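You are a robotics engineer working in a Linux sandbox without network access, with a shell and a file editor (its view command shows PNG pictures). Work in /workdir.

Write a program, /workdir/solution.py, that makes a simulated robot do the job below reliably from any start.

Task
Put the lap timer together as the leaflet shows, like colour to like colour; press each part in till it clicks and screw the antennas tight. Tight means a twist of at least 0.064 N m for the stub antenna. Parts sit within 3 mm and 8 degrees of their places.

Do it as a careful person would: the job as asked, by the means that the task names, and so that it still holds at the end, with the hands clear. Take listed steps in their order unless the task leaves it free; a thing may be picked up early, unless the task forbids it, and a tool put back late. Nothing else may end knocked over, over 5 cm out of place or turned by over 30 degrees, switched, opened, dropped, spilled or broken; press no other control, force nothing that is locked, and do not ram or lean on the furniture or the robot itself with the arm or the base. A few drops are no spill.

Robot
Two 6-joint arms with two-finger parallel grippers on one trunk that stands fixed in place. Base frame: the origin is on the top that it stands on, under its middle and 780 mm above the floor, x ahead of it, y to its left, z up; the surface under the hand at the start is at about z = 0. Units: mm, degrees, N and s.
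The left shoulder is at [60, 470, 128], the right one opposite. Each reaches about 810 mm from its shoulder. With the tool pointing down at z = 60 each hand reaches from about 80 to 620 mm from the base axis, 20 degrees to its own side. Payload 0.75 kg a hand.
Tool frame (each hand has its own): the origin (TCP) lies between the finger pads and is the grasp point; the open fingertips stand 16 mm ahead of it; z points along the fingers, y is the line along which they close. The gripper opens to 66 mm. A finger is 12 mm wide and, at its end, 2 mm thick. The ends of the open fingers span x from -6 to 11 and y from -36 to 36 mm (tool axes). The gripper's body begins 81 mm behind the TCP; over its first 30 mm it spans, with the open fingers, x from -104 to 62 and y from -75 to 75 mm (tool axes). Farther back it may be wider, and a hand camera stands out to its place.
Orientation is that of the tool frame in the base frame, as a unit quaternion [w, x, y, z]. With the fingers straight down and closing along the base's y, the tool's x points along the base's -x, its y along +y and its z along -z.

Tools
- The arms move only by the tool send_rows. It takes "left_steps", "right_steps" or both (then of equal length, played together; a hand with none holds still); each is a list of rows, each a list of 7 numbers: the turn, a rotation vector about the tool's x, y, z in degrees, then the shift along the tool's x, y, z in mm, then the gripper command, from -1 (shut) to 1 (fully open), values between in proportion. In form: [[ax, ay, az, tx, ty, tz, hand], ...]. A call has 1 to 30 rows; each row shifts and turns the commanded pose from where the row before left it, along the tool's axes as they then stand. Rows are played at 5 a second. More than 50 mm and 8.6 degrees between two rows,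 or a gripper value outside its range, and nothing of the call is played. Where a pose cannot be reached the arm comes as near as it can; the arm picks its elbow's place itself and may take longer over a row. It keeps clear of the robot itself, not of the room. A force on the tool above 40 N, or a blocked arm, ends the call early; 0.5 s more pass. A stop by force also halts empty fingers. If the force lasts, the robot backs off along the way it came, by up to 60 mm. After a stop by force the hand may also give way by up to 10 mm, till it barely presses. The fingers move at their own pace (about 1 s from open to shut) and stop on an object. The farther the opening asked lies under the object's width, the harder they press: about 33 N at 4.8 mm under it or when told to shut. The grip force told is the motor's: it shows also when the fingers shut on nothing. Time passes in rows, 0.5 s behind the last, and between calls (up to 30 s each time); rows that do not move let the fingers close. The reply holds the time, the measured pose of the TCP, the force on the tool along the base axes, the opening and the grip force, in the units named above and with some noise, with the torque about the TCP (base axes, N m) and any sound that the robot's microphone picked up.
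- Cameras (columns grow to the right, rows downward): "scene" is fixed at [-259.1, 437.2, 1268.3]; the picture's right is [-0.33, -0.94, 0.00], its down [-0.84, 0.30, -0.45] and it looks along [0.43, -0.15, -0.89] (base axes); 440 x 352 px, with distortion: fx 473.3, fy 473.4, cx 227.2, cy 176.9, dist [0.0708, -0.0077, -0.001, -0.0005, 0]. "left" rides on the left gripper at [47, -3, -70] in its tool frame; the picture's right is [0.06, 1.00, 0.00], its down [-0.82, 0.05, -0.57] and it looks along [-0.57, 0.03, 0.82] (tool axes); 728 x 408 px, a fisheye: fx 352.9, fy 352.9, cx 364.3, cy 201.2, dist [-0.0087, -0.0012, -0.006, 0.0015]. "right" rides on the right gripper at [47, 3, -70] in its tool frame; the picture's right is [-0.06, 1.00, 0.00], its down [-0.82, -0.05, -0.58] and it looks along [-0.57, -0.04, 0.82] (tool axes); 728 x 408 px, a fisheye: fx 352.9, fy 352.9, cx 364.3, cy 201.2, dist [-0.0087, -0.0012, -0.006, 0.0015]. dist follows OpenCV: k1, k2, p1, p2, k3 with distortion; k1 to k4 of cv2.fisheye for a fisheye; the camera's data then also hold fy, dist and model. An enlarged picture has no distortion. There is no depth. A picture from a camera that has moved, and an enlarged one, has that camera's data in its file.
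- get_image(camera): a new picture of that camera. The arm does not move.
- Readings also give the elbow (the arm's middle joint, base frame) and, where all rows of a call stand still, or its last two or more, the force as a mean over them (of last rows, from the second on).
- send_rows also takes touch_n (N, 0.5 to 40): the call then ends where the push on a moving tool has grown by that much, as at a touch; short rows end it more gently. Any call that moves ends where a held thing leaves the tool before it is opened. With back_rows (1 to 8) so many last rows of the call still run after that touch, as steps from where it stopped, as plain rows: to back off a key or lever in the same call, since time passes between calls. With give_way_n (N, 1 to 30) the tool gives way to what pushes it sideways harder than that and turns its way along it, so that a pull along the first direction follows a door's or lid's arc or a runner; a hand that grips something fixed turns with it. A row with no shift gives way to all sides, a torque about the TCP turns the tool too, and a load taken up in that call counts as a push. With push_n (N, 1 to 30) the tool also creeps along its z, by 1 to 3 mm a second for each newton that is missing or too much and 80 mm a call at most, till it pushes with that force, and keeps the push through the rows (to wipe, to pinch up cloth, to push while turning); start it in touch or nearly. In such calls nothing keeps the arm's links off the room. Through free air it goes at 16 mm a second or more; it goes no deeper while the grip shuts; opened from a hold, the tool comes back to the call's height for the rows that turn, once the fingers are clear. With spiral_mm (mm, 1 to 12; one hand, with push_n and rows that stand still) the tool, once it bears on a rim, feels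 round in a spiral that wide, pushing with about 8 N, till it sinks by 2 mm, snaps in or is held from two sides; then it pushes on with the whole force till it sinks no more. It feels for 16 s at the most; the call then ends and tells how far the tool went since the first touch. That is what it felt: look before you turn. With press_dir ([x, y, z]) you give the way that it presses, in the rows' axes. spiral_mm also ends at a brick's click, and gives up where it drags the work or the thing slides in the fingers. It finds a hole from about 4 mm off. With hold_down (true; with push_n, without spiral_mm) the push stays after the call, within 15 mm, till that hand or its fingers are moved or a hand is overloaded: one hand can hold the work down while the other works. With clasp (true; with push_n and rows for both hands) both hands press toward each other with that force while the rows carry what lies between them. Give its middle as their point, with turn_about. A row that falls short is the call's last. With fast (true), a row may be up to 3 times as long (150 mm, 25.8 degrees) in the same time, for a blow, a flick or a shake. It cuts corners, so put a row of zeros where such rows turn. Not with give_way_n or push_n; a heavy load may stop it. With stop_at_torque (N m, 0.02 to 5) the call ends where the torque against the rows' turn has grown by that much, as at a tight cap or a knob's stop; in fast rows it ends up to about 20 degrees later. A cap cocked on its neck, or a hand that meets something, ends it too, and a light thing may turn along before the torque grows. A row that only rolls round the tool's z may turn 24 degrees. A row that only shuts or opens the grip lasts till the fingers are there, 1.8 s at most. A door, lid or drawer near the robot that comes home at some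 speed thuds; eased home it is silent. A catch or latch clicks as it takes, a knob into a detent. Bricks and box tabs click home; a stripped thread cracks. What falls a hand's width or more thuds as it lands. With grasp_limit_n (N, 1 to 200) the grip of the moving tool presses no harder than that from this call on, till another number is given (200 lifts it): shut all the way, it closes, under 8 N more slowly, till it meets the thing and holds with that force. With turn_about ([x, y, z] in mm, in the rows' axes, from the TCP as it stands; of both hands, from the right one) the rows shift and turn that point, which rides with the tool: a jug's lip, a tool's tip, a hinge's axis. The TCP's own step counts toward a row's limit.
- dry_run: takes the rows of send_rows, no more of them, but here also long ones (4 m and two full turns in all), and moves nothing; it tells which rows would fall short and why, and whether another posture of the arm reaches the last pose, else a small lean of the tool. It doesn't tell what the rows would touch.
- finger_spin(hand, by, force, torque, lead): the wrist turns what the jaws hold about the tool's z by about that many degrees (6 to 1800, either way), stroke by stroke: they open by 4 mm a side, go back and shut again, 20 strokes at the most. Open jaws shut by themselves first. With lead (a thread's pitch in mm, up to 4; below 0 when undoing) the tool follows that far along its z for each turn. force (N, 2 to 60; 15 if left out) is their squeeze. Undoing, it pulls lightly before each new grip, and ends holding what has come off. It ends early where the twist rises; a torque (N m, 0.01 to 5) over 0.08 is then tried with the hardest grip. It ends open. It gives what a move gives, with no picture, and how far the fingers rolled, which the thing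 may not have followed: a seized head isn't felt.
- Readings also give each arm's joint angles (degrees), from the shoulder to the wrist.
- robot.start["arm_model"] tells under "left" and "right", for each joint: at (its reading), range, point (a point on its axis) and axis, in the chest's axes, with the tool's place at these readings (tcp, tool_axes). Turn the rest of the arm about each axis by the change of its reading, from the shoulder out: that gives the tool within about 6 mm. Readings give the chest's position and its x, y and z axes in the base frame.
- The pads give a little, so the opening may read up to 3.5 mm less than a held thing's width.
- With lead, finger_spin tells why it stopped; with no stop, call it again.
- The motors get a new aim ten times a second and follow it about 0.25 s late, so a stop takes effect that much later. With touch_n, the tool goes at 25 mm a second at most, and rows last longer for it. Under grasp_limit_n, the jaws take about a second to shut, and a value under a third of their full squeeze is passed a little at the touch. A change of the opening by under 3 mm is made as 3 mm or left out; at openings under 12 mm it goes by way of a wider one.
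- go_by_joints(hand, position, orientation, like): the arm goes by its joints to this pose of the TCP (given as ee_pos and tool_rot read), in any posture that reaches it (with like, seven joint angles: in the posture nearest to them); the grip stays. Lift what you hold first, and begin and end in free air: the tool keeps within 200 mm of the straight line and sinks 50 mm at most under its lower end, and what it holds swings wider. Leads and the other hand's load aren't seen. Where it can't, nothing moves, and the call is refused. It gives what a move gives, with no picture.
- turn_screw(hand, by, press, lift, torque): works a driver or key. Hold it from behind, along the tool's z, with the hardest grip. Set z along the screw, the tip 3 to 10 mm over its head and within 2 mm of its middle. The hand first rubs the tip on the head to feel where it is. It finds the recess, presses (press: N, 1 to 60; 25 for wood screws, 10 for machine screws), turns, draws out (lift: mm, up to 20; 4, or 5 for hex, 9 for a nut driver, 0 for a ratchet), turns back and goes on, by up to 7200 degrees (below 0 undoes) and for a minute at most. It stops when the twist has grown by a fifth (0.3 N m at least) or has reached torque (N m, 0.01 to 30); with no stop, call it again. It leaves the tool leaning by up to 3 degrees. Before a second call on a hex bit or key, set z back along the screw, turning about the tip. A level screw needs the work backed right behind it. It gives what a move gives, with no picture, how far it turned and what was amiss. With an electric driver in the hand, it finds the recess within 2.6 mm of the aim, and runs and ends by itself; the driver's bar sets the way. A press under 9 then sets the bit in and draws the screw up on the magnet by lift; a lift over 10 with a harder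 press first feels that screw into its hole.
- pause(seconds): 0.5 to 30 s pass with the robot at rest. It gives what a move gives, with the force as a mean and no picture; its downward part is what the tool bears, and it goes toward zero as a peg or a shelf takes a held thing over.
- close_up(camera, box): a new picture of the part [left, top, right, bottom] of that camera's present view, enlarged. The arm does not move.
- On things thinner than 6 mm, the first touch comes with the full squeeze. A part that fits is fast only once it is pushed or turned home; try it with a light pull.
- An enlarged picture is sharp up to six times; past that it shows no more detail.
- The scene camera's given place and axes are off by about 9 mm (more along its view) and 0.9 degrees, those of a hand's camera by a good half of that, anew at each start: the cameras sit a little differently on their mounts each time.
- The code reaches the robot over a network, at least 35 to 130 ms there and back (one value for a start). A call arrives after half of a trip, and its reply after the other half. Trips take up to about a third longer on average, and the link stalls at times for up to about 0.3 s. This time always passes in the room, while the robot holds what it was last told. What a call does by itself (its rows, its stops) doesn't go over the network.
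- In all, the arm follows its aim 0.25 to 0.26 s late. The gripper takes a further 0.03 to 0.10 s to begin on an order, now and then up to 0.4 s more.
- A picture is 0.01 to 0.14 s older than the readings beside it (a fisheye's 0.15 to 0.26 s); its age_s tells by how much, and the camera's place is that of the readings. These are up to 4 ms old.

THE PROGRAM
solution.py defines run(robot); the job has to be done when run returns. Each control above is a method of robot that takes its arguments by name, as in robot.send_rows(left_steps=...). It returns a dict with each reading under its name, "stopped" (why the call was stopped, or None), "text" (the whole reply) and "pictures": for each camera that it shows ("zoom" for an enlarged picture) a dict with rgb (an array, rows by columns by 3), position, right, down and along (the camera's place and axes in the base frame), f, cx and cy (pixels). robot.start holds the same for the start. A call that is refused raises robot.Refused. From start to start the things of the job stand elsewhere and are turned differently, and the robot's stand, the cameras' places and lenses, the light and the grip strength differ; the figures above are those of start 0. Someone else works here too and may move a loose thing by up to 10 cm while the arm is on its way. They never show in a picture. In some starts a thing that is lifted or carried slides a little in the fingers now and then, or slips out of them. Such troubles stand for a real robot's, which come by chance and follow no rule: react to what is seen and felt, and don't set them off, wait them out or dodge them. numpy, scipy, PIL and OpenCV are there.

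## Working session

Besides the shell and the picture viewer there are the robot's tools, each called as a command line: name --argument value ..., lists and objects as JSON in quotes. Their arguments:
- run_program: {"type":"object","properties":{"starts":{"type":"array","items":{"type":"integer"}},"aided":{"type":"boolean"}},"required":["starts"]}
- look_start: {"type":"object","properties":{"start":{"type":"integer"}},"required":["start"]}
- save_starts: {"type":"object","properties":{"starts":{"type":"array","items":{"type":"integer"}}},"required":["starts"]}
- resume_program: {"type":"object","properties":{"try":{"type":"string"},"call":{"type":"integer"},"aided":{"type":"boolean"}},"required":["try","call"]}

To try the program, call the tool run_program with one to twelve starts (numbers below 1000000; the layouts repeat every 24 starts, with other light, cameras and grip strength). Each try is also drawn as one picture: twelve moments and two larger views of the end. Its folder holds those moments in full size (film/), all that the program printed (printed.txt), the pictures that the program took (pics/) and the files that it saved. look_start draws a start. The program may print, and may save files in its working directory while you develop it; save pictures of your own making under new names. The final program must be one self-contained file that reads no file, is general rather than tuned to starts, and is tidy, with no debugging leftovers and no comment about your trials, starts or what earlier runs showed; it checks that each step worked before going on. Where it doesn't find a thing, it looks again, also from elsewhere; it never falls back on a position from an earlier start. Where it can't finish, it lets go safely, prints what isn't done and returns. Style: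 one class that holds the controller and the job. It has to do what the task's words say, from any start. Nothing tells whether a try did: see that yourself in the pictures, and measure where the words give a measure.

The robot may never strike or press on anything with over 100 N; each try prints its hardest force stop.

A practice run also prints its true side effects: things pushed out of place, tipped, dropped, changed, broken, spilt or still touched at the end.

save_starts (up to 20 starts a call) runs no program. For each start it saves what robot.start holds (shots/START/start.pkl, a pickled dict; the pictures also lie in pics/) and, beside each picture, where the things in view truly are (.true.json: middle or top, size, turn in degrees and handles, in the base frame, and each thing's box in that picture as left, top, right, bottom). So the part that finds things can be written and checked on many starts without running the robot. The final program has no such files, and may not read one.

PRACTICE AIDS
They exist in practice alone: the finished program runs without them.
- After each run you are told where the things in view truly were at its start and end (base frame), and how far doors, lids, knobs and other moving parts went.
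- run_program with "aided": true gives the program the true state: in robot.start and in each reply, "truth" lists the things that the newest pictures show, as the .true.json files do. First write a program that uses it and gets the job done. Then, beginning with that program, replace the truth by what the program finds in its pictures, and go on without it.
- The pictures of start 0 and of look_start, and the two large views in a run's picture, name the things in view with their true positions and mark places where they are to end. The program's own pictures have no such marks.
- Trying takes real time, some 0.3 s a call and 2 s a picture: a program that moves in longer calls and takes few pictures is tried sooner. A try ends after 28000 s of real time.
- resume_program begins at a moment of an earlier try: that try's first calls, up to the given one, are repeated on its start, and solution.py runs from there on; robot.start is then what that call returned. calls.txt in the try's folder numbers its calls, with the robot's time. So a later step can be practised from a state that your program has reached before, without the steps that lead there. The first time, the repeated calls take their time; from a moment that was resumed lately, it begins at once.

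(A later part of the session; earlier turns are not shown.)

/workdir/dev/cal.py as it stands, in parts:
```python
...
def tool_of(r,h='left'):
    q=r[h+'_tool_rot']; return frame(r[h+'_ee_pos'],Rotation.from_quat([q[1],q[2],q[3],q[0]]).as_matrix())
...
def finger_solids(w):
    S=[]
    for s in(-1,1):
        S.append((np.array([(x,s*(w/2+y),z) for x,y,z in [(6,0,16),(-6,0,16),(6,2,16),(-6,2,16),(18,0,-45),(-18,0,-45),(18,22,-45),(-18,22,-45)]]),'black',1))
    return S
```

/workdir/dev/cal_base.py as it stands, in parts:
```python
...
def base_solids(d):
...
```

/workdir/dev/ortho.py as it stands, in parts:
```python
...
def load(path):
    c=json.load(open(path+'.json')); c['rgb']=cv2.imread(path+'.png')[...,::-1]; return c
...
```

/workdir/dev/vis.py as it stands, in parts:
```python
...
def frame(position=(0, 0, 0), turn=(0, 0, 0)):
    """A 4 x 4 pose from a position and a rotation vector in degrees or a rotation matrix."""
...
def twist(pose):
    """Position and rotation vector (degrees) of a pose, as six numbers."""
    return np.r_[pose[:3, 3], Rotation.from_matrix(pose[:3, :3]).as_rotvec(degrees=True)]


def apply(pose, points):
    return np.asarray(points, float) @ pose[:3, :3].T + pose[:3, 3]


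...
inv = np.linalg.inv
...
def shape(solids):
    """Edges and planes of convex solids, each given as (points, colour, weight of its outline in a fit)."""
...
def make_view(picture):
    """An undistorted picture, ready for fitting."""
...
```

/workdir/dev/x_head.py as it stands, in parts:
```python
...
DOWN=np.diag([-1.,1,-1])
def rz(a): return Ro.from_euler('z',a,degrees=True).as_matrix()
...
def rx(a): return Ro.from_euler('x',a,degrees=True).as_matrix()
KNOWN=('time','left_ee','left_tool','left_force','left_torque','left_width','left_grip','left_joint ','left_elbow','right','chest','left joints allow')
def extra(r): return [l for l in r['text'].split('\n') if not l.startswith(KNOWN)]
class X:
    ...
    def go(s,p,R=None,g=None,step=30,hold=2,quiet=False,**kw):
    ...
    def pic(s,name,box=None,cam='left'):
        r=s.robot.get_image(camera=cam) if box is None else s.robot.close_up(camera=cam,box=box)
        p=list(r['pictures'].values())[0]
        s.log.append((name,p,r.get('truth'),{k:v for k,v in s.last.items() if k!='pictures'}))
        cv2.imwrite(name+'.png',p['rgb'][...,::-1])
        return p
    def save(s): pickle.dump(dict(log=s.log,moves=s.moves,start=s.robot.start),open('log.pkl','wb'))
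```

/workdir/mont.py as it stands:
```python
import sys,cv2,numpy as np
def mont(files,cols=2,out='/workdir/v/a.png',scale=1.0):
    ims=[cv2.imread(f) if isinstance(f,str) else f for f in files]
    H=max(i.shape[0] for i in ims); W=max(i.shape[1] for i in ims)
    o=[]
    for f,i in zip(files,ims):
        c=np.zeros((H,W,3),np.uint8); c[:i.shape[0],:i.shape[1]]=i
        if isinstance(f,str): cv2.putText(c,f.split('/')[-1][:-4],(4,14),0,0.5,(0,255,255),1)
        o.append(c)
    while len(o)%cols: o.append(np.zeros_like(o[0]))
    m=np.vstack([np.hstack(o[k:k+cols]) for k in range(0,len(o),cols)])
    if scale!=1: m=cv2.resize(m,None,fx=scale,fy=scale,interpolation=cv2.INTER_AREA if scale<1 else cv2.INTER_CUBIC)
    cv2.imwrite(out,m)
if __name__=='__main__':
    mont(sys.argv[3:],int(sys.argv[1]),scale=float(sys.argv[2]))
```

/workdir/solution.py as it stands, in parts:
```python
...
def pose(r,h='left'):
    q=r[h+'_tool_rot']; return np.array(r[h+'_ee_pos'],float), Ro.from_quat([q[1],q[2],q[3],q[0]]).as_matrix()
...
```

View /workdir/v/a.png

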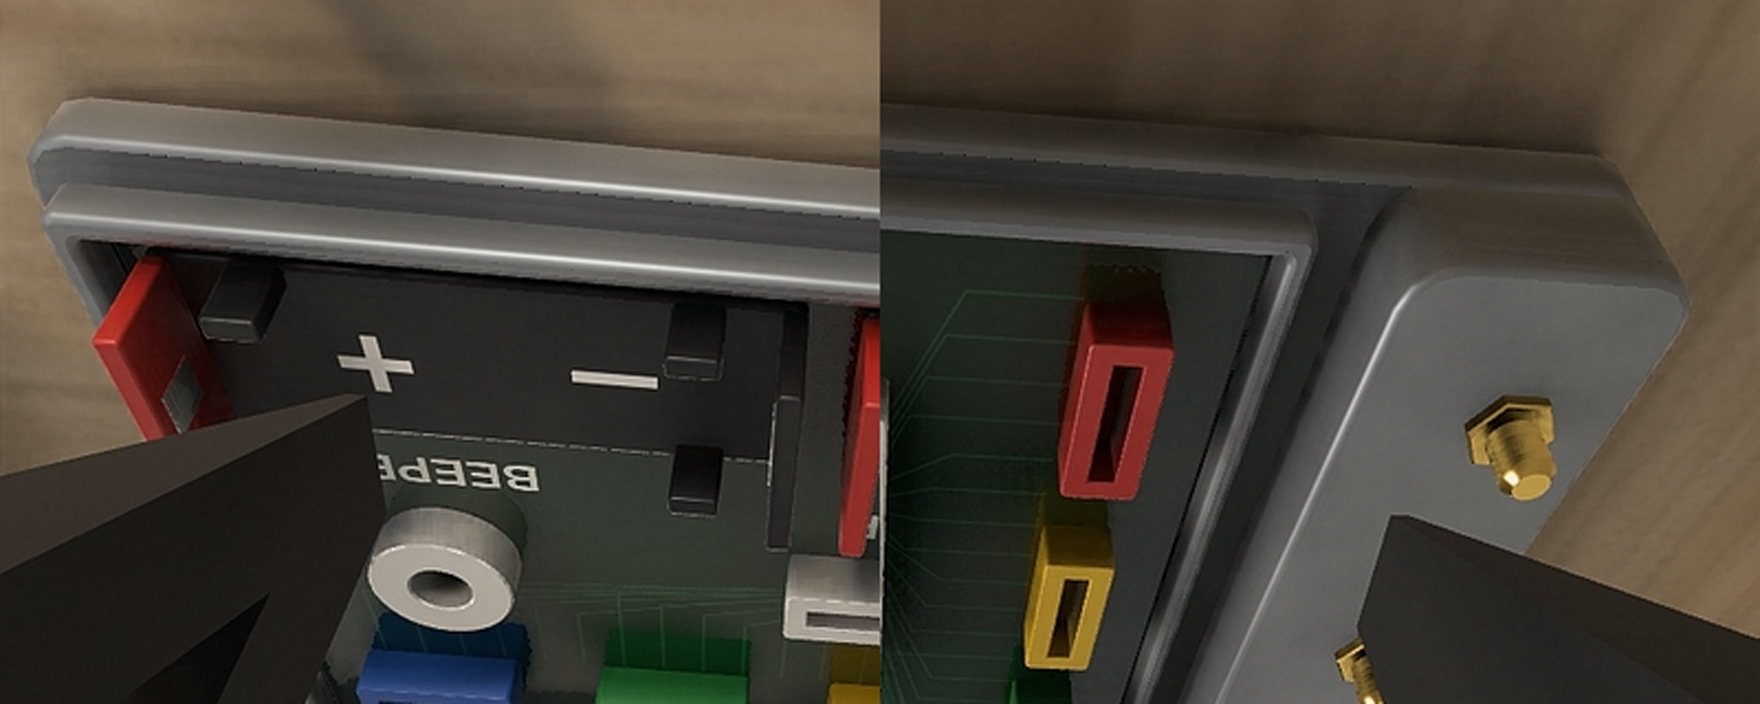

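```bash
cd /workdir/dev && cat > arm.py <<'E'
from cal import *
IDX=[0,1,3,4,5,6]
def chain(am,q):
    """tool pose and 6x6 jacobian (mm, deg per deg) in the base frame"""
    T=frame((0,0,128)); axes=[];pts=[]
    for j in IDX:
        a=np.array(am['axis'][j]); p=np.array(am['point'][j]); axes.append(T[:3,:3]@a); pts.append(apply(T,p))
        T=T@frame(p)@frame(turn=a*(q[j]-am['at'][j]))@frame(-p)
    T=T@frame(am['tcp'],Rotation.from_matrix(np.array(am['tool_axes']).T).as_matrix())
    J=np.array([np.r_[np.radians(np.cross(a,T[:3,3]-p)),a] for a,p in zip(axes,pts)]).T
    return T,J
def diff(A,B): return np.r_[A[:3,3]-B[:3,3],twist(A@inv(B))[3:]]
if __name__=='__main__':
    d=pickle.load(open('/workdir/runs/007_start3/log.pkl','rb')); am=d['start']['arm_model']['left']
    print(am)
    prev=d['start']; cmd=tool_of(prev)
    for p,R,r in d['moves']:
        q=np.array(r['left_joint angles']); T,J=chain(am,q); M=tool_of(r)
        print('fk',diff(T,M)[:3],'dq',(q-np.array(prev['left_joint angles']))[IDX].round(0),'eq',np.linalg.solve(J,diff(frame(p,R),M)))
        prev=r
E
python3 arm.py | head -18
```

```text
{'at': [48.93, -3.64, 0.0, 74.26, -0.06, 110.17, 48.74], 'range': [[-175.0, 175.0], [-104.0, 70.0], [0.0, 0.0], [2.0, 178.0], [-175.0, 175.0], [-105.0, 126.0], [-175.0, 175.0]], 'point': [[60.0, 470.0, -48.0], [60.0, 470.0, 0.0], [60.0, 470.0, 0.0], [86.5, 439.5, 303.2], [210.5, 297.3, 369.6], [272.5, 226.2, 402.7], [271.6, 227.3, 298.0]], 'axis': [[0.0, 0.0, -1.0], [0.754, 0.6569, 0.0], [0.0, 0.0, 0.0], [0.754, 0.6569, 0.0], [-0.6197, 0.7113, -0.3318], [0.7537, 0.6572, 0.0009], [0.0084, -0.011, 0.9999]], 'slides': [False, False, False, False, False, False, False], 'tcp': [270.9, 228.4, 203.0], 'tool_axes': [[-1.0, 0.0022, 0.0076], [0.0023, 0.9999, 0.011], [-0.0076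, 0.011, -0.9999]]}
fk [ 0.04 -0.21 -0.44] dq [ -2. -17.  42.   0. -26.  -2.] eq [-0.09 -0.29  0.09 -0.01 -0.12  0.14]
fk [0.09 0.05 0.23] dq [  0.   2.  11.  -0. -14.   0.] eq [-0.01  0.74  0.14 -0.07 -0.15  0.12]
fk [ 0.12 -0.08  0.28] dq [-12.  14. -11.   9.  10. -14.] eq [ 0.24  0.09 -0.94 -0.17  0.6  -0.07]
fk [-0.21  0.19  0.18] dq [ -7.  14. -20.   2.  16.  -6.] eq [-0.32 -0.27  0.26  0.07  0.02  0.03]
fk [ 0.38 -0.03  0.26] dq [ 37. -29.  48. -36. -48.  53.] eq [ 0.31 -0.62  0.7   0.3  -0.56 -0.12]
fk [0.03 0.16 0.24] dq [ -31.    6.  -21.   25.   20. -137.] eq [ 0.29  0.35 -0.71 -0.63  0.35  0.43]
fk [ 0.26  0.14 -0.03] dq [-27.  -2.  14.  23. -12. -41.] eq [-0.3   0.05  0.74 -0.11 -0.25  0.07]
fk [-0.06  0.1   0.2 ] dq [ 31.   3. -19. -24.  16. 134.] eq [ 0.22  0.2  -0.86 -0.12  0.31 -0.08]
fk [-0.23  0.22 -0.11] dq [ 6.  6. -3.  0. -3. 95.] eq [ 0.33 -0.    0.14 -0.08 -0.72  0.68]
fk [0.15 0.06 0.08] dq [-9.  3. -4.  0. -0. 44.] eq [-0.64  0.47 -0.61 -0.72  0.29  7.67]
fk [-0.25  0.06  0.1 ] dq [   5.   -7.    4.   -1.    3. -137.] eq [ 0.05 -0.77  0.43  0.15  0.52 -0.11]
fk [-0.2   0.21 -0.33] dq [ -1.  -4.  21.   0. -16.  -1.] eq [-0.55  0.08  0.18  0.16 -0.64 -0.52]
fk [ 0.1   0.19 -0.07] dq [ 12.   9. -10.   0.  -0.  13.] eq [ 0.11  0.94 -0.79  0.21  0.   -0.46]
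fk [-0.23  0.32 -0.42] dq [-10.  12. -14.   0.   2. -11.] eq [-0.1  -0.23  0.17 -0.39  0.18  0.44]
fk [ 0.15  0.38 -0.6 ] dq [ 32.   1. -20.  -1.  19.  32.] eq [ 0.09  0.09 -0.24  0.34 -0.1   0.26]
fk [-0.05 -0.05 -0.1 ] dq [  1.   4.  12.   0. -17.   1.] eq [ 0.15 -0.21  0.79  0.29 -0.26 -0.33]
fk [-0.32  0.24 -0.57] dq [  5.  -2.   5. -12.  -4.  11.] eq [  7.    -4.35   6.95 -17.1   -3.99  16.6 ]
```

```bash
cd /workdir && sed -i "s/KNOWN=('time',/KNOWN=('time','left_mean','hardest','stops so',/" dev/x_head.py && cat dev/x_head.py > solution.py; cat >> solution.py <<'E'
def run(robot):
    x=X(robot); W=[174,0,554,380]; rng=np.random.default_rng(0)
    c=np.array([270,290,75.])
    x.go([270,290,150],DOWN); x.go(c)
    for i in range(30):
        s=1 if i<18 else 0.4
        x.go(c+rng.uniform(-7,7,3)*s,Ro.from_rotvec(rng.uniform(-1,1,3)*s,degrees=True).as_matrix()@DOWN,hold=1,quiet=True); x.pic('b%d'%i,W)
    for i in range(3):
        x.go(x.cp,hold=10)
    # dither tests
    for i in range(6):
        p=c+rng.uniform(-15,15,3); x.go(p,DOWN,hold=0)
        rows=[]; prev=np.zeros(6)
        d=np.array([0.8,0.8,0.8,5,0,5.]) if i%2 else np.array([0,0,0,6,0,6.])
        amps=np.linspace(1,0,8 if i<3 else 14)
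        for k,a in enumerate(amps):
            t=d*a*(-1)**k; rows+=[list(t-prev)+[1]]; prev=t
            if i<3: rows+=[[0]*6+[1]]
        r=robot.send_rows(left_steps=[[float(v) for v in w] for w in rows])
        x.go(p,hold=0)
    # dry runs near the pole
    x.go([230,150,120],DOWN)
    for p in [(156,18,50),(148,-3,20),(146,-28,20),(96,246,20),(158,-29,20),(150,-13,20),(193,-4,50),(564,86,20),(526,30,20),(446,8,20)]:
        out=[]
        for yaw in (-135,-90,-45,0,45,90):
            R=rz(yaw)@DOWN; rv=Ro.from_matrix(x.cR.T@R).as_rotvec(degrees=True)
            r=robot.dry_run(left_steps=[[float(v) for v in list(rv)+list(x.cR.T@(np.array(p)-x.cp))+[1]]])
            out.append(r['text'][:110] if yaw!=0 else r['text'][:400])
        print(p,out)
    print(r)
    x.save()
E
```

```text
(no output)
```

run_program --starts '[7]'

```text
start 7: the program ran to its end; ended at 94 s after 144 calls; force stops 0; side effects: none; picture: runs/008_start7/film.png
truly, at the start (base frame, mm): red receiver card middle [156.0, 67.0, 24.0], turned -94.0 degrees; yellow receiver card middle [162.0, 159.0, 24.0], turned -94.0 degrees; green receiver card middle [153.0, 21.0, 24.0], turned -94.0 degrees; blue receiver card middle [159.0, 113.0, 24.0], turned -94.0 degrees; processor card middle [205.0, 129.0, 24.0], turned -94.0 degrees; round beeper middle [422.0, 69.0, 11.0], turned -178.0 degrees; purple cell middle [158.0, 318.0, 9.0], turned 110.0 degrees; purple cell middle [397.0, 136.0, 9.0], turned -101.0 degrees; timer hood middle [254.0, 513.0, 32.0], turned -79.0 degrees; stub antenna middle [321.0, 149.0, 39.0], turned -94.0 degrees; stub antenna middle [318.0, 103.0, 39.0], turned -94.0 degrees; stub antenna middle [316.0, 57.0, 39.0],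 turned -94.0 degrees; stub antenna middle [313.0, 11.0, 39.0], turned -94.0 degrees; timer parts rack middle [236.0, 85.0, 10.0], turned -94.0 degrees; flight battery middle [367.0, -250.0, 19.0], turned -90.0 degrees; timer base middle [297.0, 290.0, 18.0], turned -90.0 degrees
truly, at the end (base frame, mm): red receiver card middle [156.0, 67.0, 24.0], turned -94.0 degrees; yellow receiver card middle [162.0, 159.0, 24.0], turned -94.0 degrees; green receiver card middle [153.0, 21.0, 24.0], turned -94.0 degrees; blue receiver card middle [159.0, 113.0, 24.0], turned -94.0 degrees; processor card middle [205.0, 129.0, 24.0], turned -94.0 degrees; round beeper middle [422.0, 69.0, 11.0], turned -178.0 degrees; purple cell middle [158.0, 318.0, 9.0], turned 110.0 degrees; purple cell middle [397.0, 136.0, 9.0], turned -101.0 degrees; timer hood middle [254.0, 513.0, 32.0], turned -79.0 degrees; stub antenna middle [321.0, 149.0, 39.0], turned -94.0 degrees; stub antenna middle [318.0, 103.0, 39.0], turned -94.0 degrees; stub antenna middle [316.0, 57.0, 39.0], turned -94.0 degrees; stub antenna middle [313.0, 11.0, 39.0], turned -94.0 degrees; timer parts rack middle [236.0, 85.0, 10.0], turned -94.0 degrees; timer base middle [297.0, 290.0, 18.0], turned -90.0 degrees; flight battery middle [367.0, -250.0, 19.0], turned -90.0 degrees
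 the tool turned by [0.0, -30.0, 0.0] degrees about the base axes)', 'left hand would fall short: row 1 (row 1: the arm is stretched; short by 45.0 mm and 6.0 degrees; no clear pos', 'left hand would fall short: row 1 (row 1: joint 2 at its end (1 is at the shoulder); short by 45.0 mm and 11.0']
(526, 30, 20) ['left hand would fall short: row 1 (row 1: joint 2 at its end (1 is at the shoulder); short by 52.0 mm and 21.0', 'left hand would fall short: row 1 (row 1: joint 2 at its end (1 is at the shoulder); short by 52.0 mm and 13.0', 'left hand would fall short: row 1 (row 1: the arm is stretched; short by 51.0 mm and 6.0 degrees; no clear pos', 'left hand would fall short: row 1 (row 1: joint 2 at its end (1 is at the shoulder); short by 50.0 mm and 0.0 degrees; no clear posture reaches the last pose from here; it does with the tool turned by [-21.0, -21.0, 0.0] degrees about the base axes)', 'left hand would fall short: row 1 (row 1: the arm is stretched; short by 51.0 mm and 6.0 degrees; no clear pos', 'left hand would fall short: row 1 (row 1: joint 2 at its end (1 is at the shoulder); short by 52.0 mm and 13.0']
(446, 8, 20) ['left hand would fall short: row 1 (row 1: the arm would meet the other arm; short by 205.0 mm and 100.0 degree', 'left hand would fall short: row 1 (row 1: the arm would meet the other arm; short by 206.0 mm and 66.0 degrees', 'left hand would fall short: row 1 (row 1: the arm would meet the other arm; short by 205.0 mm and 33.0 degrees', 'left hand would fall short: row 1 (row 1: the arm would meet the other arm; short by 205.0 mm and 0.0 degrees; no clear posture reaches the last pose from here; it does with the tool turned by [-11.0, -11.0, 0.0] degrees about the base axes)', 'left hand would fall short: row 1 (row 1: the arm would meet the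 other arm; short by 205.0 mm and 33.0 degrees', 'left hand would fall short: row 1 (row 1: the arm would meet the other arm; short by 206.0 mm and 66.0 degrees']
{'stopped': None, 'text': 'left hand would fall short: row 1 (row 1: the arm would meet the other arm; short by 206.0 mm and 66.0 degrees; no clear posture reaches the last pose from here; it does with the tool turned by [-11.0, -11.0, 0.0] degrees about the base axes)', 'left hand would fall short': 'row 1 (row 1: the arm would meet the other arm; short by 206.0 mm and 66.0 degrees; no clear posture reaches the last pose from here; it does with the tool turned by [-11.0, -11.0, 0.0] degrees about the base axes)', 'pictures': {}}
```

```bash
cd /workdir; head -16 runs/008_start7/printed.txt | cut -c1-150; tail -11 runs/008_start7/printed.txt | head -7 | sed 's/left hand would fall short: row 1 (row 1: the arm would meet//g' | cut -c1-520; cd dev; cat > ana1.py <<'E'
from arm import *
from cal_base import base_solids
D,_=pickle.load(open('base_cal2.pkl','rb'))
M=shape(base_solids(D)); F=shape(finger_solids(66))
d=pickle.load(open('/workdir/runs/008_start7/log.pkl','rb')); am=d['start']['arm_model']['left']
prevM=None; prevC=None
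E=[]
for (p,R,r),(n,pic,_,_) in zip(d['moves'][2:],d['log']):
    q=np.array(r['left_joint angles']); _,J=chain(am,q); T=tool_of(r); C=frame(p,R)
    v=make_view(pic); f=fit(v,M,inv(v.told)@frame((297,290,0)),[20,20,20,5,5,5],[(F,inv(v.told)@T)],search=70)
    f=fit(v,M,f.pose,[20,20,20,5,5,5],[(F,inv(v.told)@T)])
    Tt=frame((297,290,0))@inv(f.pose)@inv(v.told)@T
    if prevM is not None:
        print('dq',np.linalg.solve(J,diff(T,prevM)).round(1),'eq',np.linalg.solve(J,diff(C,T)),'%.2f'%f.score,'true-read',diff(Tt,T))
    prevM=T
E
python3 ana1.py
```

```text
go [270. 290. 150.] err [1.6 0.3 2.6] [ 0.23 -0.69 -0.23] [-0.5, 0.6, 2.6] 65.9 None [] t 2.8
go [270. 290.  75.] err [1.4 0.  3.7] [ 0.34 -0.69 -0.34] [0.2, -0.3, 3.0] 65.9 None [] t 4.5
go [272.1 291.7  75.9] err [-0.7  2.7 -0.5] [ 0.44 -0.23  0.14] [-2.0, 2.2, -1.2] 65.9 None [] t 44.7
go [272.1 291.7  75.9] err [-0.1  2.4 -0.1] [ 0.44 -0.23  0.14] [-3.1, 1.7, -0.5] 65.9 None [] t 47.6
go [272.1 291.7  75.9] err [ 0.1  2.3 -0. ] [ 0.44 -0.23  0.14] [-3.2, 0.8, -1.1] 65.9 None [] t 50.4
go [280.8 282.4  64.2] err [-1.7  4.9 -0.3] [0.8  0.11 0.34] [-3.8, 3.5, 0.2] 65.9 None [] t 51.3
go [280.8 282.4  64.2] err [0.3 1.9 0.5] [ 0.46 -0.34  0.  ] [-1.6, -0.2, 1.3] 65.9 None [] t 56.0
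go [275.1 296.4  65. ] err [ 0.5  0.7 -2.1] [0.92 0.23 0.  ] [4.2, -3.5, -1.1] 65.9 None [] t 56.9
go [275.1 296.4  65. ] err [ 0.3  2.2 -2.7] [0.69 0.   0.11] [2.3, -2.6, -0.6] 65.9 None [] t 61.6
go [266.9 302.3  76.8] err [ 3.5  0.8 -2.6] [ 0.46 -0.34  0.23] [6.3, -2.9, -2.6] 65.9 None [] t 62.5
go [266.9 302.3  76.8] err [ 0.3  2.5 -2.9] [0.8  0.11 0.23] [2.2, -1.6, -2.5] 65.9 None [] t 67.2
go [272.4 280.8  75.8] err [-1.3  4.9 -1.9] [ 0.57 -0.11  0.23] [-3.2, 3.3, 0.1] 65.9 None [] t 68.0
go [272.4 280.8  75.8] err [ 1.8  2.4 -0.4] [ 0.46 -0.46  0.  ] [-3.1, 1.7, 0.8] 65.9 None [] t 72.3
go [270.7 277.7  89.5] err [ 1.4  4.6 -6.9] [1.15 0.34 0.  ] [0.7, 0.0, -4.6] 65.9 None [] t 73.2
go [270.7 277.7  89.5] err [ 1.8  2.  -4. ] [0.8 0.  0. ] [3.1, -3.9, -1.6] 65.9 None [] t 77.5
go [272.1 275.2  83.2] err [2.7 2.4 0.9] [ 0.46 -0.46  0.  ] [-0.5, 0.7, 3.1] 65.9 None [] t 78.3
(156, 18, 50) [" the robot's body; short by 12.0 mm and 10.0 degre", " the robot's body; short by 13.0 mm and 7.0 degree", " the robot's body; short by 13.0 mm and 3.0 degree", " the robot's body; short by 13.0 mm and 0.0 degrees; no clear posture reaches the last pose from here; it does with the tool turned by [-15.0, 0.0, 0.0] degrees about the base axes)", " the robot's body; short by 13.0 mm and 3.0 degree", " the robot's body; short by 13.0 mm and 7.0 degree"]
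(148, -3, 20) [" the robot's body; short by 35.0 mm and 24.0 degre", " the robot's body; short by 35.0 mm and 16.0 degre", " the robot's body; short by 35.0 mm and 8.0 degree", " the robot's body; short by 35.0 mm and 0.0 degrees; no clear posture reaches the last pose from here; it does with the tool turned by [-11.0, 11.0, 0.0] degrees about the base axes)", " the robot's body; short by 35.0 mm and 8.0 degree", " the robot's body; short by 35.0 mm and 16.0 degre"]
(146, -28, 20) [" the robot's body; short by 50.0 mm and 30.0 degre", " the robot's body; short by 50.0 mm and 20.0 degre", " the robot's body; short by 50.0 mm and 11.0 degre", " the robot's body; short by 50.0 mm and 0.0 degrees; no clear posture reaches the last pose from here; it does with the tool turned by [-11.0, 11.0, 0.0] degrees about the base axes)", " the robot's body; short by 50.0 mm and 11.0 degre", " the robot's body; short by 50.0 mm and 20.0 degre"]
(96, 246, 20) [" the robot's body; short by 25.0 mm and 17.0 degre", " the robot's body; short by 25.0 mm and 11.0 degre", " the robot's body; short by 24.0 mm and 6.0 degree", " the robot's body; short by 24.0 mm and 0.0 degrees; no clear posture reaches the last pose from here; it does with the tool turned by [-11.0, 11.0, 0.0] degrees about the base axes)", " the robot's body; short by 24.0 mm and 6.0 degree", " the robot's body; short by 25.0 mm and 11.0 degre"]
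(158, -29, 20) [" the robot's body; short by 32.0 mm and 20.0 degre", " the robot's body; short by 31.0 mm and 13.0 degre", " the robot's body; short by 32.0 mm and 7.0 degree", " the robot's body; short by 31.0 mm and 0.0 degrees; no clear posture reaches the last pose from here; it does with the tool turned by [-11.0, 11.0, 0.0] degrees about the base axes)", " the robot's body; short by 32.0 mm and 7.0 degree", " the robot's body; short by 31.0 mm and 13.0 degre"]
(150, -13, 20) [" the robot's body; short by 37.0 mm and 24.0 degre", " the robot's body; short by 37.0 mm and 16.0 degre", " the robot's body; short by 37.0 mm and 8.0 degree", " the robot's body; short by 36.0 mm and 0.0 degrees; no clear posture reaches the last pose from here; it does with the tool turned by [-11.0, 11.0, 0.0] degrees about the base axes)", " the robot's body; short by 36.0 mm and 8.0 degree", " the robot's body; short by 37.0 mm and 16.0 degre"]
(193, -4, 50) ['every row is in reach', 'every row is in reach', 'every row is in reach', 'every row is in reach', 'every row is in reach', 'every row is in reach']
dq [-0.  -0.  -0.  -1.4  2.4 -0.8] eq [-0.18 -0.58 -0.29  0.63  0.03 -1.05] 0.83 true-read [-3.48 -2.36  8.08 -0.17 -0.62 -0.12]
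dq [ 0.1 -0.  -1.2  1.  -0.1 -0.1] eq [-0.06  0.22 -0.54  1.08 -0.12 -0.43] 0.83 true-read [-3.5  -2.08  7.87 -0.17 -0.63 -0.15]
dq [ 0.2  0.1  2.1  0.2 -2.4  0.5] eq [ 0.1  -0.63  0.43  0.7  -0.44 -0.33] 0.81 true-read [-3.44 -2.07  8.12 -0.18 -0.59 -0.13]
dq [ 0.6 -0.2 -1.8 -1.5  3.4  1.4] eq [-0.14 -0.53 -0.67  0.8   0.31 -0.6 ] 0.82 true-read [-3.69 -2.33  7.7  -0.18 -0.63 -0.14]
dq [-0.1  0.3  0.6  0.1 -2.6 -0.7] eq [-0.32  0.33  0.26  0.89 -0.28 -0.94] 0.82 true-read [-3.69 -2.26  7.83 -0.2  -0.63 -0.15]
dq [-1.4 -1.7  0.4  0.9  1.5 -2. ] eq [-0.11 -0.69  0.27  0.67  0.13 -0.47] 0.83 true-read [-3.17 -2.6   8.33 -0.24 -0.68 -0.14]
dq [ 1.6  1.   0.1 -1.2 -1.   3. ] eq [ 0.21  0.4  -0.35  0.43 -0.19 -0.11] 0.82 true-read [-3.76 -2.33  7.93 -0.23 -0.67 -0.13]
dq [-1.1 -1.3  0.6  1.8  0.9 -3.4] eq [-0.19 -0.64  0.28  0.79  0.19 -0.45] 0.85 true-read [-3.89 -2.08  7.84 -0.23 -0.63 -0.12]
dq [ 2.   1.  -0.3 -1.8 -0.5  3.3] eq [ 0.07  0.33 -0.56  0.61 -0.37 -0.46] 0.81 true-read [-3.83 -2.42  7.78 -0.15 -0.59 -0.14]
dq [-0.2  0.6 -0.1  0.1 -1.3  0.3] eq [-0.25  0.28  0.14  0.96 -0.31 -0.31] 0.82 true-read [-3.89 -2.14  7.82 -0.24 -0.65 -0.14]
dq [-2.2 -1.4  1.4  1.5  0.  -2. ] eq [-0.22 -0.47  0.18  0.88  0.3  -0.76] 0.84 true-read [-3.39 -2.49  7.93 -0.22 -0.65 -0.13]
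dq [-0.2  0.1 -0.4 -0.2  1.  -0.2] eq [-0.16 -0.04 -0.41  0.45  0.14 -0.21] 0.85 true-read [-3.85 -2.18  8.24 -0.22 -0.64 -0.15]
dq [ 0.2  1.2 -2.3 -0.4  0.8  0.4] eq [-0.04  0.15 -0.41  0.63  0.18 -0.59] 0.84 true-read [-3.55 -2.11  7.93 -0.22 -0.65 -0.12]
dq [ 1.  -0.6  1.2 -1.3 -0.2  1.3] eq [ 0.19 -0.71  0.14  0.49  0.1   0.04] 0.83 true-read [-3.52 -2.34  7.7  -0.2  -0.65 -0.17]
dq [-2.2  1.4 -0.1  1.2 -0.6 -2.2] eq [ 0.02  0.41 -0.37  0.67 -0.01 -0.34] 0.87 true-read [-3.68 -2.28  7.93 -0.23 -0.7  -0.16]
dq [ 1.6 -2.3  0.4 -0.4  1.2  0.4] eq [ 0.31 -0.65  0.16  0.39  0.46  0.02] 0.85 true-read [-3.89 -2.26  7.77 -0.2  -0.61 -0.15]
dq [-0.8  1.2 -0.1  0.1 -1.4  0.3] eq [-0.3   0.2  -0.01  0.72 -0.42 -0.5 ] 0.86 true-read [-3.88 -2.2   8.33 -0.23 -0.66 -0.13]
dq [ 0.8 -0.1  0.1  0.6  0.2 -0.3] eq [ 0.19 -0.62 -0.    0.8   0.12 -0.51] 0.83 true-read [-3.63 -2.26  7.98 -0.23 -0.66 -0.13]
dq [-0.  -0.  -0.4  0.   0.4 -0.2] eq [-0.18 -0.03 -0.62  0.84  0.25 -0.62] 0.83 true-read [-3.72 -2.03  7.86 -0.21 -0.64 -0.13]
dq [ 0.2 -0.  -0.1  0.   0.1  0.3] eq [ 0.48 -0.37 -0.23  0.13  0.11  0.43] 0.82 true-read [-3.74 -2.21  7.79 -0.21 -0.64 -0.12]
dq [ 0.1  0.4 -0.1 -0.1 -0.4  0.5] eq [-0.1   0.33 -0.32  0.61 -0.37 -0.5 ] 0.82 true-read [-3.6  -2.26  7.96 -0.19 -0.63 -0.15]
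dq [-0.  -0.   0.   0.  -0.1 -0.1] eq [-0.32  0.12 -0.27  0.65  0.16 -0.68] 0.81 true-read [-3.66 -2.21  7.96 -0.19 -0.64 -0.15]
dq [ 0.   0.  -0.4 -0.1  0.6 -0.1] eq [-0.2   0.24 -0.4   0.65  0.04 -0.82] 0.82 true-read [-3.59 -2.23  7.96 -0.2  -0.65 -0.12]
dq [-0.   0.   0.4 -0.5 -0.4  0.7] eq [ 0.02 -0.33  0.46  0.71 -0.44 -0.55] 0.81 true-read [-3.51 -2.43  8.05 -0.17 -0.65 -0.18]
dq [ 0.8  0.   0.2 -0.1 -0.3  0.5] eq [-0.01 -0.4   0.27  0.83 -0.27 -0.41] 0.82 true-read [-3.52 -2.15  7.95 -0.21 -0.66 -0.15]
dq [-0.7 -0.  -0.4  0.5  0.2 -1. ] eq [-0.15 -0.14 -0.59  0.83  0.29 -0.65] 0.82 true-read [-3.71 -2.14  7.92 -0.17 -0.65 -0.15]
dq [-0.3 -0.3  0.2  0.   0.2  0. ] eq [-0.11 -0.63  0.25  0.58  0.02 -0.47] 0.81 true-read [-3.74 -2.13  7.84 -0.23 -0.64 -0.16]
dq [ 0.2  0.  -0.  -0.5  0.  -0. ] eq [ 0.13  0.45 -0.39  0.6  -0.09 -0.33] 0.82 true-read [-3.66 -2.15  7.7  -0.17 -0.64 -0.12]
dq [-0.3 -0.  -0.1  0.3  0.6 -0. ] eq [-0.09  0.29 -0.5   0.66  0.03 -0.58] 0.84 true-read [-3.71 -2.17  8.14 -0.16 -0.64 -0.12]
```

```bash
cd /workdir && cat > dev/ctl0.py <<'E'

JOINTS = [0, 1, 3, 4, 5, 6]
DOWN = np.diag([-1.0, 1.0, -1.0, 1.0])
def gap(goal, pose):
    return np.r_[goal[:3, 3] - pose[:3, 3], twist(goal @ inv(pose))[3:]]
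KNOWN=('time','left_mean','hardest','stops so','left_ee','left_tool','left_force','left_torque','left_width','left_grip','left_joint ','left_elbow','right','chest','left joints allow')
def extra(r): return [l for l in r['text'].split('\n') if not l.startswith(KNOWN)]
import pickle
np.set_printoptions(precision=2,suppress=True,linewidth=170)
class C:
    def __init__(self, robot):
        self.robot=robot; self.reply=robot.start; self.arm=robot.start['arm_model']['left']
        self.slack=np.zeros(6); self.band=np.array([0.2,0.45,0.4,0.22,0.3,0.3]); self.grip=1.0; self.log=[]
    def read(self,h='left'):
        r=self.reply; q=r[h+'_tool_rot']; return frame(r[h+'_ee_pos'],Rotation.from_quat(q[1:]+q[:1]).as_matrix())
    def jacobian(self):
        q=self.reply['left_joint angles']; am=self.arm
        T=frame(self.reply['chest position']); cols=[]; tcp=self.read()[:3,3]
        for j in JOINTS:
            a=np.array(am['axis'][j]); p=np.array(am['point'][j]); w=T[:3,:3]@a
            cols.append(np.r_[np.radians(np.cross(w,tcp-apply(T,p))),w])
            T=T@frame(p)@frame(turn=a*(q[j]-am['at'][j]))@frame(-p)
        return np.array(cols).T
    def rows(self,pose,change,step):
        n=int(max(1,np.ceil(np.linalg.norm(change[:3])/step),np.ceil(np.linalg.norm(change[3:])/8.4)))
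        R=pose[:3,:3]; turn=R.T@change[3:]/n; rows=[]
        for i in range(n):
            rows.append([float(v) for v in np.r_[turn,R.T@change[:3]/n,self.grip]]); R=R@frame(turn=turn)[:3,:3]
        return rows
    def send(self,rows,**kw):
        self.reply=self.robot.send_rows(left_steps=rows,**kw)
        if extra(self.reply): print('   !',extra(self.reply))
    def move(self,goal,step=40,hold=0,**kw):
        change=gap(goal,self.read())
        self.send(self.rows(self.read(),change,step)+[[0]*6+[self.grip]]*hold,**kw)
        self.slack=np.clip(self.slack+np.linalg.solve(self.jacobian(),change),-self.band,self.band)
    def settle(self,goal,tol=0.25,rtol=0.4,n=8,hold=0,mode=0):
        out=[]
        for _ in range(n):
            miss=gap(goal,self.read()); out.append('%.2f/%.2f'%(np.linalg.norm(miss[:3]),np.linalg.norm(miss[3:])))
            if np.linalg.norm(miss[:3])<tol and np.linalg.norm(miss[3:])<rtol: break
            J=self.jacobian(); before=self.read()
            if np.linalg.norm(miss[3:])<rtol and mode==1:
                want=np.r_[np.linalg.solve(J[:3,:3],miss[:3]),0,0,0]
            else: want=np.linalg.solve(J,miss)
            lever=np.maximum(np.linalg.norm(J[:3],axis=0),0.6)
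            way=np.sign(want)*(np.abs(want)*lever>0.4*tol)
            order=np.abs(way)*(want+way*self.band-self.slack)
            self.send(self.rows(before,J@order,10)+[[0]*6+[self.grip]]*hold)
            moved=np.linalg.solve(J,gap(self.read(),before))
            self.log.append((want,order,moved,self.slack.copy(),self.band.copy()))
            slack=self.slack+order-moved
            rev=(way*self.slack<-0.5*self.band)
            self.band=np.where(rev,np.clip(self.band+0.3*(way*slack-self.band),0.08,1.2),self.band)
            self.slack=np.where(way*moved>0.08,way*self.band,np.clip(slack,-self.band,self.band))
        print('settle',mode,hold,' '.join(out),self.band)
    def pic(self,name,box=None,cam='left'):
        r=self.robot.get_image(camera=cam) if box is None else self.robot.close_up(camera=cam,box=box)
        p=list(r['pictures'].values())[0]
        self.pics.append((name,p,r.get('truth'),{k:v for k,v in self.reply.items() if k!='pictures'}))
        cv2.imwrite(name+'.png',p['rgb'][...,::-1])
        return p
    pics=[]
    def save(s): pickle.dump(dict(log=s.pics,settle=s.log,start=s.robot.start),open('log.pkl','wb'))
E
cat dev/vis.py dev/ctl0.py > solution.py; cat >> solution.py <<'E'
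def run(robot):
    c=C(robot); rng=np.random.default_rng(1); W=[174,0,554,380]
    c.move(frame((300,300,200))@DOWN)
    c.pic('s0',[150,30,260,140],'scene')
    for w in (66,50,35,20,10,0):
        c.grip=w/33-1; c.send([[0]*6+[c.grip]]*2); print(c.reply['left_width'])
        c.pic('f%d'%w,W); c.pic('g%d'%w,[64,0,664,408])
    c.grip=1
    for k in range(16):
        g=frame(np.array([300,290,80])+rng.uniform(-30,30,3)*[1,2,0.3],rng.uniform(-2,2,3))@DOWN
        c.move(frame((0,0,30))@g); c.move(g,step=15)
        c.settle(g,mode=k%2,hold=(k//2)%2*2)
        c.send([[0]*6+[1]]*8); print('   after',gap(g,c.read()))
    c.save()
E
```

```text
(no output)
```

run_program --starts '[21]'

```text
start 21: the program ran to its end; ended at 192 s after 186 calls; force stops 0; side effects: none; picture: runs/009_start21/film.png
truly, at the start (base frame, mm): red receiver card middle [208.0, 49.0, 24.0], turned -87.0 degrees; yellow receiver card middle [203.0, 141.0, 24.0], turned -87.0 degrees; green receiver card middle [211.0, 3.0, 24.0], turned -87.0 degrees; blue receiver card middle [206.0, 95.0, 24.0], turned -87.0 degrees; processor card middle [250.0, 116.0, 24.0], turned -87.0 degrees; round beeper middle [154.0, 234.0, 11.0], turned 70.0 degrees; purple cell middle [442.0, 24.0, 9.0], turned -99.0 degrees; purple cell middle [156.0, 94.0, 9.0], turned -91.0 degrees; timer hood middle [298.0, 543.0, 32.0], turned -76.0 degrees; stub antenna middle [363.0, 149.0, 39.0], turned -87.0 degrees; stub antenna middle [365.0, 103.0, 39.0], turned -87.0 degrees; stub antenna middle [368.0, 58.0, 39.0], turned -87.0 degrees; stub antenna middle [370.0, 12.0, 39.0], turned -87.0 degrees; timer parts rack middle [285.0, 76.0, 10.0], turned -87.0 degrees; flight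 battery middle [367.0, -250.0, 19.0], turned -90.0 degrees; anticlockwise spare propeller middle [482.0, -191.0, 4.0], turned -90.0 degrees
truly, at the end (base frame, mm): red receiver card middle [208.0, 49.0, 24.0], turned -87.0 degrees; yellow receiver card middle [203.0, 141.0, 24.0], turned -87.0 degrees; green receiver card middle [211.0, 3.0, 24.0], turned -87.0 degrees; blue receiver card middle [206.0, 95.0, 24.0], turned -87.0 degrees; processor card middle [250.0, 116.0, 24.0], turned -87.0 degrees; round beeper middle [154.0, 234.0, 11.0], turned 70.0 degrees; purple cell middle [442.0, 24.0, 9.0], turned -99.0 degrees; purple cell middle [156.0, 94.0, 9.0], turned -91.0 degrees; timer hood middle [298.0, 543.0, 32.0], turned -76.0 degrees; stub antenna middle [363.0, 149.0, 39.0], turned -87.0 degrees; stub antenna middle [365.0, 103.0, 39.0], turned -87.0 degrees; stub antenna middle [368.0, 58.0, 39.0], turned -87.0 degrees; stub antenna middle [370.0, 12.0, 39.0], turned -87.0 degrees; timer base middle [297.0, 290.0, 18.0], turned -90.0 degrees; timer parts rack middle [285.0, 76.0, 10.0], turned -87.0 degrees; timer leaflet middle [575.0, 314.0, 133.0], turned -74.0 degrees
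0.04  0.51  0.04]
settle 1 0 6.28/0.36 1.02/0.64 2.82/0.32 1.37/0.46 1.07/0.59 1.79/0.25 3.14/0.57 1.25/0.34 [0.1  0.63 0.4  0.16 0.08 0.25]
   after [-1.94  0.6  -1.51  0.06 -0.02 -0.08]
settle 0 2 6.01/0.63 1.45/0.59 1.71/0.45 2.59/0.52 1.67/0.48 1.79/0.89 2.63/0.55 0.61/0.28 [0.09 0.54 0.35 0.17 0.19 0.27]
   after [-0.62  0.71  0.26  0.39 -0.2   0.08]
settle 1 2 5.65/0.50 1.62/0.49 1.56/0.58 1.22/0.29 0.63/0.41 0.33/0.29 0.23/0.29 [0.11 0.58 0.33 0.09 0.15 0.13]
   after [ 0.11 -0.12 -0.19  0.04 -0.29 -0.02]
settle 0 0 11.13/1.52 0.75/0.12 0.69/0.14 0.36/0.31 1.52/0.47 0.88/0.30 0.77/0.40 1.84/0.37 [0.1  0.56 0.34 0.11 0.2  0.11]
   after [-0.1   0.27 -0.76  0.03 -0.1  -0.07]
settle 1 0 6.26/0.70 0.91/0.32 0.86/0.37 0.88/0.23 0.90/0.23 1.79/0.63 1.89/0.25 0.61/0.27 [0.11 0.65 0.32 0.11 0.2  0.11]
   after [ 0.56 -1.2  -0.68 -0.04 -0.01  0.07]
settle 0 2 5.47/0.58 1.68/0.15 2.15/0.57 0.22/0.21 [0.19 0.46 0.38 0.15 0.26 0.22]
   after [-0.32  0.03 -0.03 -0.15 -0.01  0.15]
settle 1 2 7.66/0.44 1.91/0.44 1.36/0.43 0.74/0.23 0.88/0.39 1.04/0.34 1.14/0.29 0.74/0.28 [0.21 0.42 0.26 0.11 0.15 0.22]
   after [-0.82 -0.19  1.92  0.04 -0.3  -0.13]
settle 0 0 4.84/0.70 2.72/0.16 1.53/0.18 1.14/0.23 0.38/0.33 0.43/0.40 0.40/0.28 0.85/0.36 [0.14 0.41 0.44 0.13 0.27 0.19]
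   after [ 0.18  0.36 -0.4   0.12  0.03 -0.05]
settle 1 0 6.99/0.29 0.72/0.78 1.97/0.40 0.58/0.42 1.05/0.12 1.24/0.52 1.44/0.58 2.24/0.48 [0.18 0.49 0.33 0.14 0.13 0.19]
   after [ 0.08  0.59  0.69 -0.38 -0.22  0.46]
settle 0 2 11.84/1.34 0.34/0.32 0.85/0.26 0.36/0.27 0.62/0.30 0.65/0.20 0.93/0.22 1.06/0.44 [0.25 0.5  0.37 0.17 0.16 0.29]
   after [-0.46 -1.25 -0.38  0.19 -0.03 -0.19]
settle 1 2 4.64/0.64 1.70/0.56 0.51/0.20 1.21/0.32 1.76/0.33 1.70/0.39 1.49/0.37 1.25/0.36 [0.21 0.48 0.4  0.17 0.18 0.29]
   after [-0.69  1.22 -1.11  0.02  0.09  0.39]
settle 0 0 6.11/0.64 1.33/0.18 0.40/0.30 0.51/0.14 0.77/0.28 0.59/0.27 0.43/0.17 0.61/0.20 [0.19 0.52 0.4  0.19 0.12 0.2 ]
   after [-1.12 -0.97  0.81 -0.19  0.23 -0.05]
settle 1 0 7.14/0.50 1.01/0.30 2.90/0.72 1.93/0.27 1.25/0.31 1.48/0.34 1.43/0.14 1.04/0.23 [0.2  0.51 0.34 0.19 0.12 0.2 ]
   after [ 0.91  0.96  0.29  0.13 -0.07  0.45]
settle 0 2 7.84/0.54 2.10/0.27 1.94/0.22 0.73/0.47 2.35/0.59 1.92/0.32 1.30/0.26 1.49/0.22 [0.17 0.62 0.29 0.16 0.13 0.24]
   after [ 0.68  0.53 -0.84  0.15 -0.04  0.41]
settle 1 2 6.93/0.79 2.68/0.61 2.10/0.44 0.42/0.33 0.45/0.12 0.13/0.12 [0.08 0.59 0.31 0.16 0.1  0.31]
   after [ 0.08 -0.07  0.03 -0.03  0.08 -0.09]
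```

```bash
cd /workdir; head -16 runs/009_start21/printed.txt | cut -c1-200; python3 - <<'E'
import pickle,numpy as np
np.set_printoptions(precision=2,suppress=True,linewidth=200,floatmode='fixed',sign=' ')
d=pickle.load(open('runs/009_start21/log.pkl','rb'))
for w,o,m,s,b in d['settle'][:26]: print('want',w,'order',o,'moved',m)
E
sed -n 20,30p runs/009_start21/calls.txt
```

```text
66.0
49.9
35.0
19.9
10.1
0.0
settle 0 0 1.37/0.19 1.78/0.52 1.80/0.57 0.86/0.53 0.82/0.11 1.48/0.34 1.45/0.31 1.02/0.52 [0.1  0.41 0.45 0.08 0.18 0.27]
   after [-0.59  1.06 -1.91 -0.04  0.51  0.04]
settle 1 0 6.28/0.36 1.02/0.64 2.82/0.32 1.37/0.46 1.07/0.59 1.79/0.25 3.14/0.57 1.25/0.34 [0.1  0.63 0.4  0.16 0.08 0.25]
   after [-1.94  0.6  -1.51  0.06 -0.02 -0.08]
settle 0 2 6.01/0.63 1.45/0.59 1.71/0.45 2.59/0.52 1.67/0.48 1.79/0.89 2.63/0.55 0.61/0.28 [0.09 0.54 0.35 0.17 0.19 0.27]
   after [-0.62  0.71  0.26  0.39 -0.2   0.08]
settle 1 2 5.65/0.50 1.62/0.49 1.56/0.58 1.22/0.29 0.63/0.41 0.33/0.29 0.23/0.29 [0.11 0.58 0.33 0.09 0.15 0.13]
   after [ 0.11 -0.12 -0.19  0.04 -0.29 -0.02]
settle 0 0 11.13/1.52 0.75/0.12 0.69/0.14 0.36/0.31 1.52/0.47 0.88/0.30 0.77/0.40 1.84/0.37 [0.1  0.56 0.34 0.11 0.2  0.11]
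   after [-0.1   0.27 -0.76  0.03 -0.1  -0.07]
want [ 0.01  0.03 -0.30  0.14  0.40 -0.15] order [ 0.00  0.03 -1.10  0.58  1.00 -0.00] moved [ 0.09  0.26 -0.31  0.46  0.50  0.06]
want [-0.07 -0.23  0.00 -0.32 -0.10 -0.21] order [-0.18 -1.13  0.00 -0.57 -0.64 -0.75] moved [ 0.01 -0.28 -0.16 -0.70 -0.14 -0.31]
want [-0.08  0.05  0.16  0.38  0.05  0.10] order [-0.08  0.92  0.80  0.54  0.57  0.00] moved [-0.05  0.15 -0.10  0.45  0.39 -0.41]
want [-0.03 -0.10  0.26 -0.07 -0.33  0.51] order [-0.03 -0.91  0.26 -0.23 -0.65  0.64] moved [-0.09 -0.18  0.36 -0.07 -0.27  0.53]
want [ 0.07  0.09 -0.09  0.00 -0.07 -0.01] order [ 0.47  0.85 -1.05  0.00 -0.07 -0.00] moved [ 0.38 -0.02 -0.18 -0.19 -0.08  0.60]
want [-0.32  0.11  0.08  0.20  0.01 -0.61] order [-0.53  0.11  0.99  0.20  0.00 -0.61] moved [-0.02  0.35  0.06  0.01 -0.16 -0.47]
want [-0.30 -0.24  0.03  0.19  0.17 -0.14] order [-0.30 -1.06  0.03  0.19  0.37  0.00] moved [-0.84 -0.25  0.12  0.79  0.12 -0.93]
want [ 0.55  0.01 -0.09 -0.60  0.04  0.79] order [ 0.94  0.00 -1.01 -0.76  0.04  0.79] moved [ 0.86 -0.22 -0.13 -0.98  0.06  1.26]
want [-0.17  0.46  0.54  0.00  0.00  0.00] order [-0.18  0.46  0.54 -0.00  0.00  0.00] moved [-0.04  0.37  0.77  0.03 -0.32 -0.09]
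want [-0.02 -0.36  0.31 -0.22 -0.53 -0.11] order [ 0.00 -1.18  0.31 -0.34 -0.85  0.00] moved [-0.52 -0.01  0.30  0.15 -0.90 -0.85]
want [ 0.31 -0.54  0.26  0.00  0.00  0.00] order [ 0.31 -0.54  0.26  0.00  0.00 -0.00] moved [ 0.16 -0.47  0.23 -0.11 -0.12  0.33]
want [ 0.35  0.12 -0.22 -0.26  0.49  0.41] order [ 0.35  1.14 -1.11 -0.37  0.53  0.75] moved [ 0.35 -0.11  0.03 -0.56 -0.04  0.74]
want [-0.00  0.22 -0.25  0.30  0.52 -0.33] order [-0.00  0.22 -0.25  0.68  0.52 -0.88] moved [ 0.11  0.08 -0.38  0.40  0.61 -0.41]
want [-0.17  0.19  0.08  0.00  0.00  0.00] order [-0.26  0.19  1.12 -0.00 -0.00  0.00] moved [-0.01  0.08  0.48  0.38 -0.08 -0.32]
want [-0.11  0.05 -0.34 -0.48 -0.01  0.40] order [-0.11  0.05 -1.14 -0.48 -0.00  0.57] moved [ 0.00  0.19 -0.33 -0.48  0.14  0.36]
want [-0.11 -0.05 -0.11  0.00  0.00  0.00] order [-0.11 -1.21 -0.11  0.00  0.00 -0.00] moved [-0.25  0.10 -0.54  0.02  0.29 -0.02]
want [ 0.03  1.19 -0.02  0.55 -0.77 -0.17] order [ 0.20  1.19 -0.83  0.87 -0.77 -0.17] moved [ 0.24  0.99  0.10  0.51 -1.24 -0.12]
want [-0.21  0.20 -0.13  0.05  0.48 -0.05] order [-0.37  0.20 -0.13  0.05  0.64  0.00] moved [-0.36  0.43 -0.02  0.53  0.26 -0.30]
want [ 0.15 -0.23 -0.11 -0.48  0.22  0.25] order [ 0.31 -1.48 -0.11 -0.83  0.22  0.44] moved [ 0.42 -0.40 -0.40 -0.98  0.38  0.72]
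want [-0.27  0.16  0.29  0.50 -0.16 -0.46] order [-0.43  1.31  1.18  0.66 -0.45 -0.95] moved [-0.30  0.40  0.32  0.60  0.04 -0.61]
want [ 0.03 -0.24 -0.03 -0.09 -0.20  0.15] order [ 0.19 -1.24 -0.89 -0.25 -0.20  0.00] moved [-0.26 -0.32 -0.10  0.14 -0.47 -1.03]
want [ 0.30  0.08  0.08 -0.25  0.27  1.19] order [ 0.30  1.04  0.90 -0.25  0.68  1.19] moved [ 0.25  0.06  0.28 -0.47  0.58  1.42]
want [ 0.05  0.02 -0.20  0.21 -0.30 -0.22] order [ 0.05 -0.00 -0.90  0.51 -0.53 -0.62] moved [ 0.21  0.21 -0.38  0.15 -0.05  0.02]
want [-0.16 -0.20  0.17  0.06 -0.25 -0.23] order [-0.50 -0.95  0.77  0.06 -0.25 -0.23] moved [-0.43  0.00 -0.00  0.58 -0.32 -0.97]
want [-0.14 -0.06  0.90  0.10 -0.37 -0.33] order [-0.31 -1.15  0.90  0.10 -0.37 -0.63] moved [-0.06 -0.06  0.70  0.37 -0.14 -0.82]
want [-0.08  0.01  0.21 -0.26 -0.24  0.49] order [-0.08  0.00  0.21 -0.60 -0.24  1.03] moved [-0.01 -0.02  0.47 -0.74 -0.65  1.15]
20 9.4 s close_up
21 10.6 s send_rows
22 11.8 s send_rows
23 12.5 s send_rows
24 13.3 s send_rows
25 14.2 s send_rows
26 15.2 s send_rows
27 15.9 s send_rows
28 16.7 s send_rows
29 17.5 s send_rows
30 18.2 s send_rows
```

```bash
cd /workdir && cat dev/vis.py dev/ctl0.py > solution.py; cat >> solution.py <<'E'
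def run(robot):
    c=C(robot); rng=np.random.default_rng(1); W=[174,0,554,380]
    c.move(frame((300,290,120))@DOWN); c.move(frame((300,290,80))@DOWN,hold=5)
    J=c.jacobian(); P0=c.read(); tot=np.zeros(6)
    def show(tag):
        print(tag,'cmd',tot,'got',np.linalg.solve(J,gap(c.read(),P0)),c.reply['left_joint angles'],c.reply['time'])
    for k in range(3):
        c.reply=robot.pause(seconds=0.5); show('p')
    for j in (0,1,2,3,4):
        for s in [1]*7+[-1]*10+[1]*3:
            o=np.zeros(6); o[j]=0.15*s; tot+=o
            c.send(c.rows(c.read(),J@o,10)); show('j%d'%j)
    for k in range(5):
        c.reply=robot.pause(seconds=1); show('p')
E
```

```text
(no output)
```

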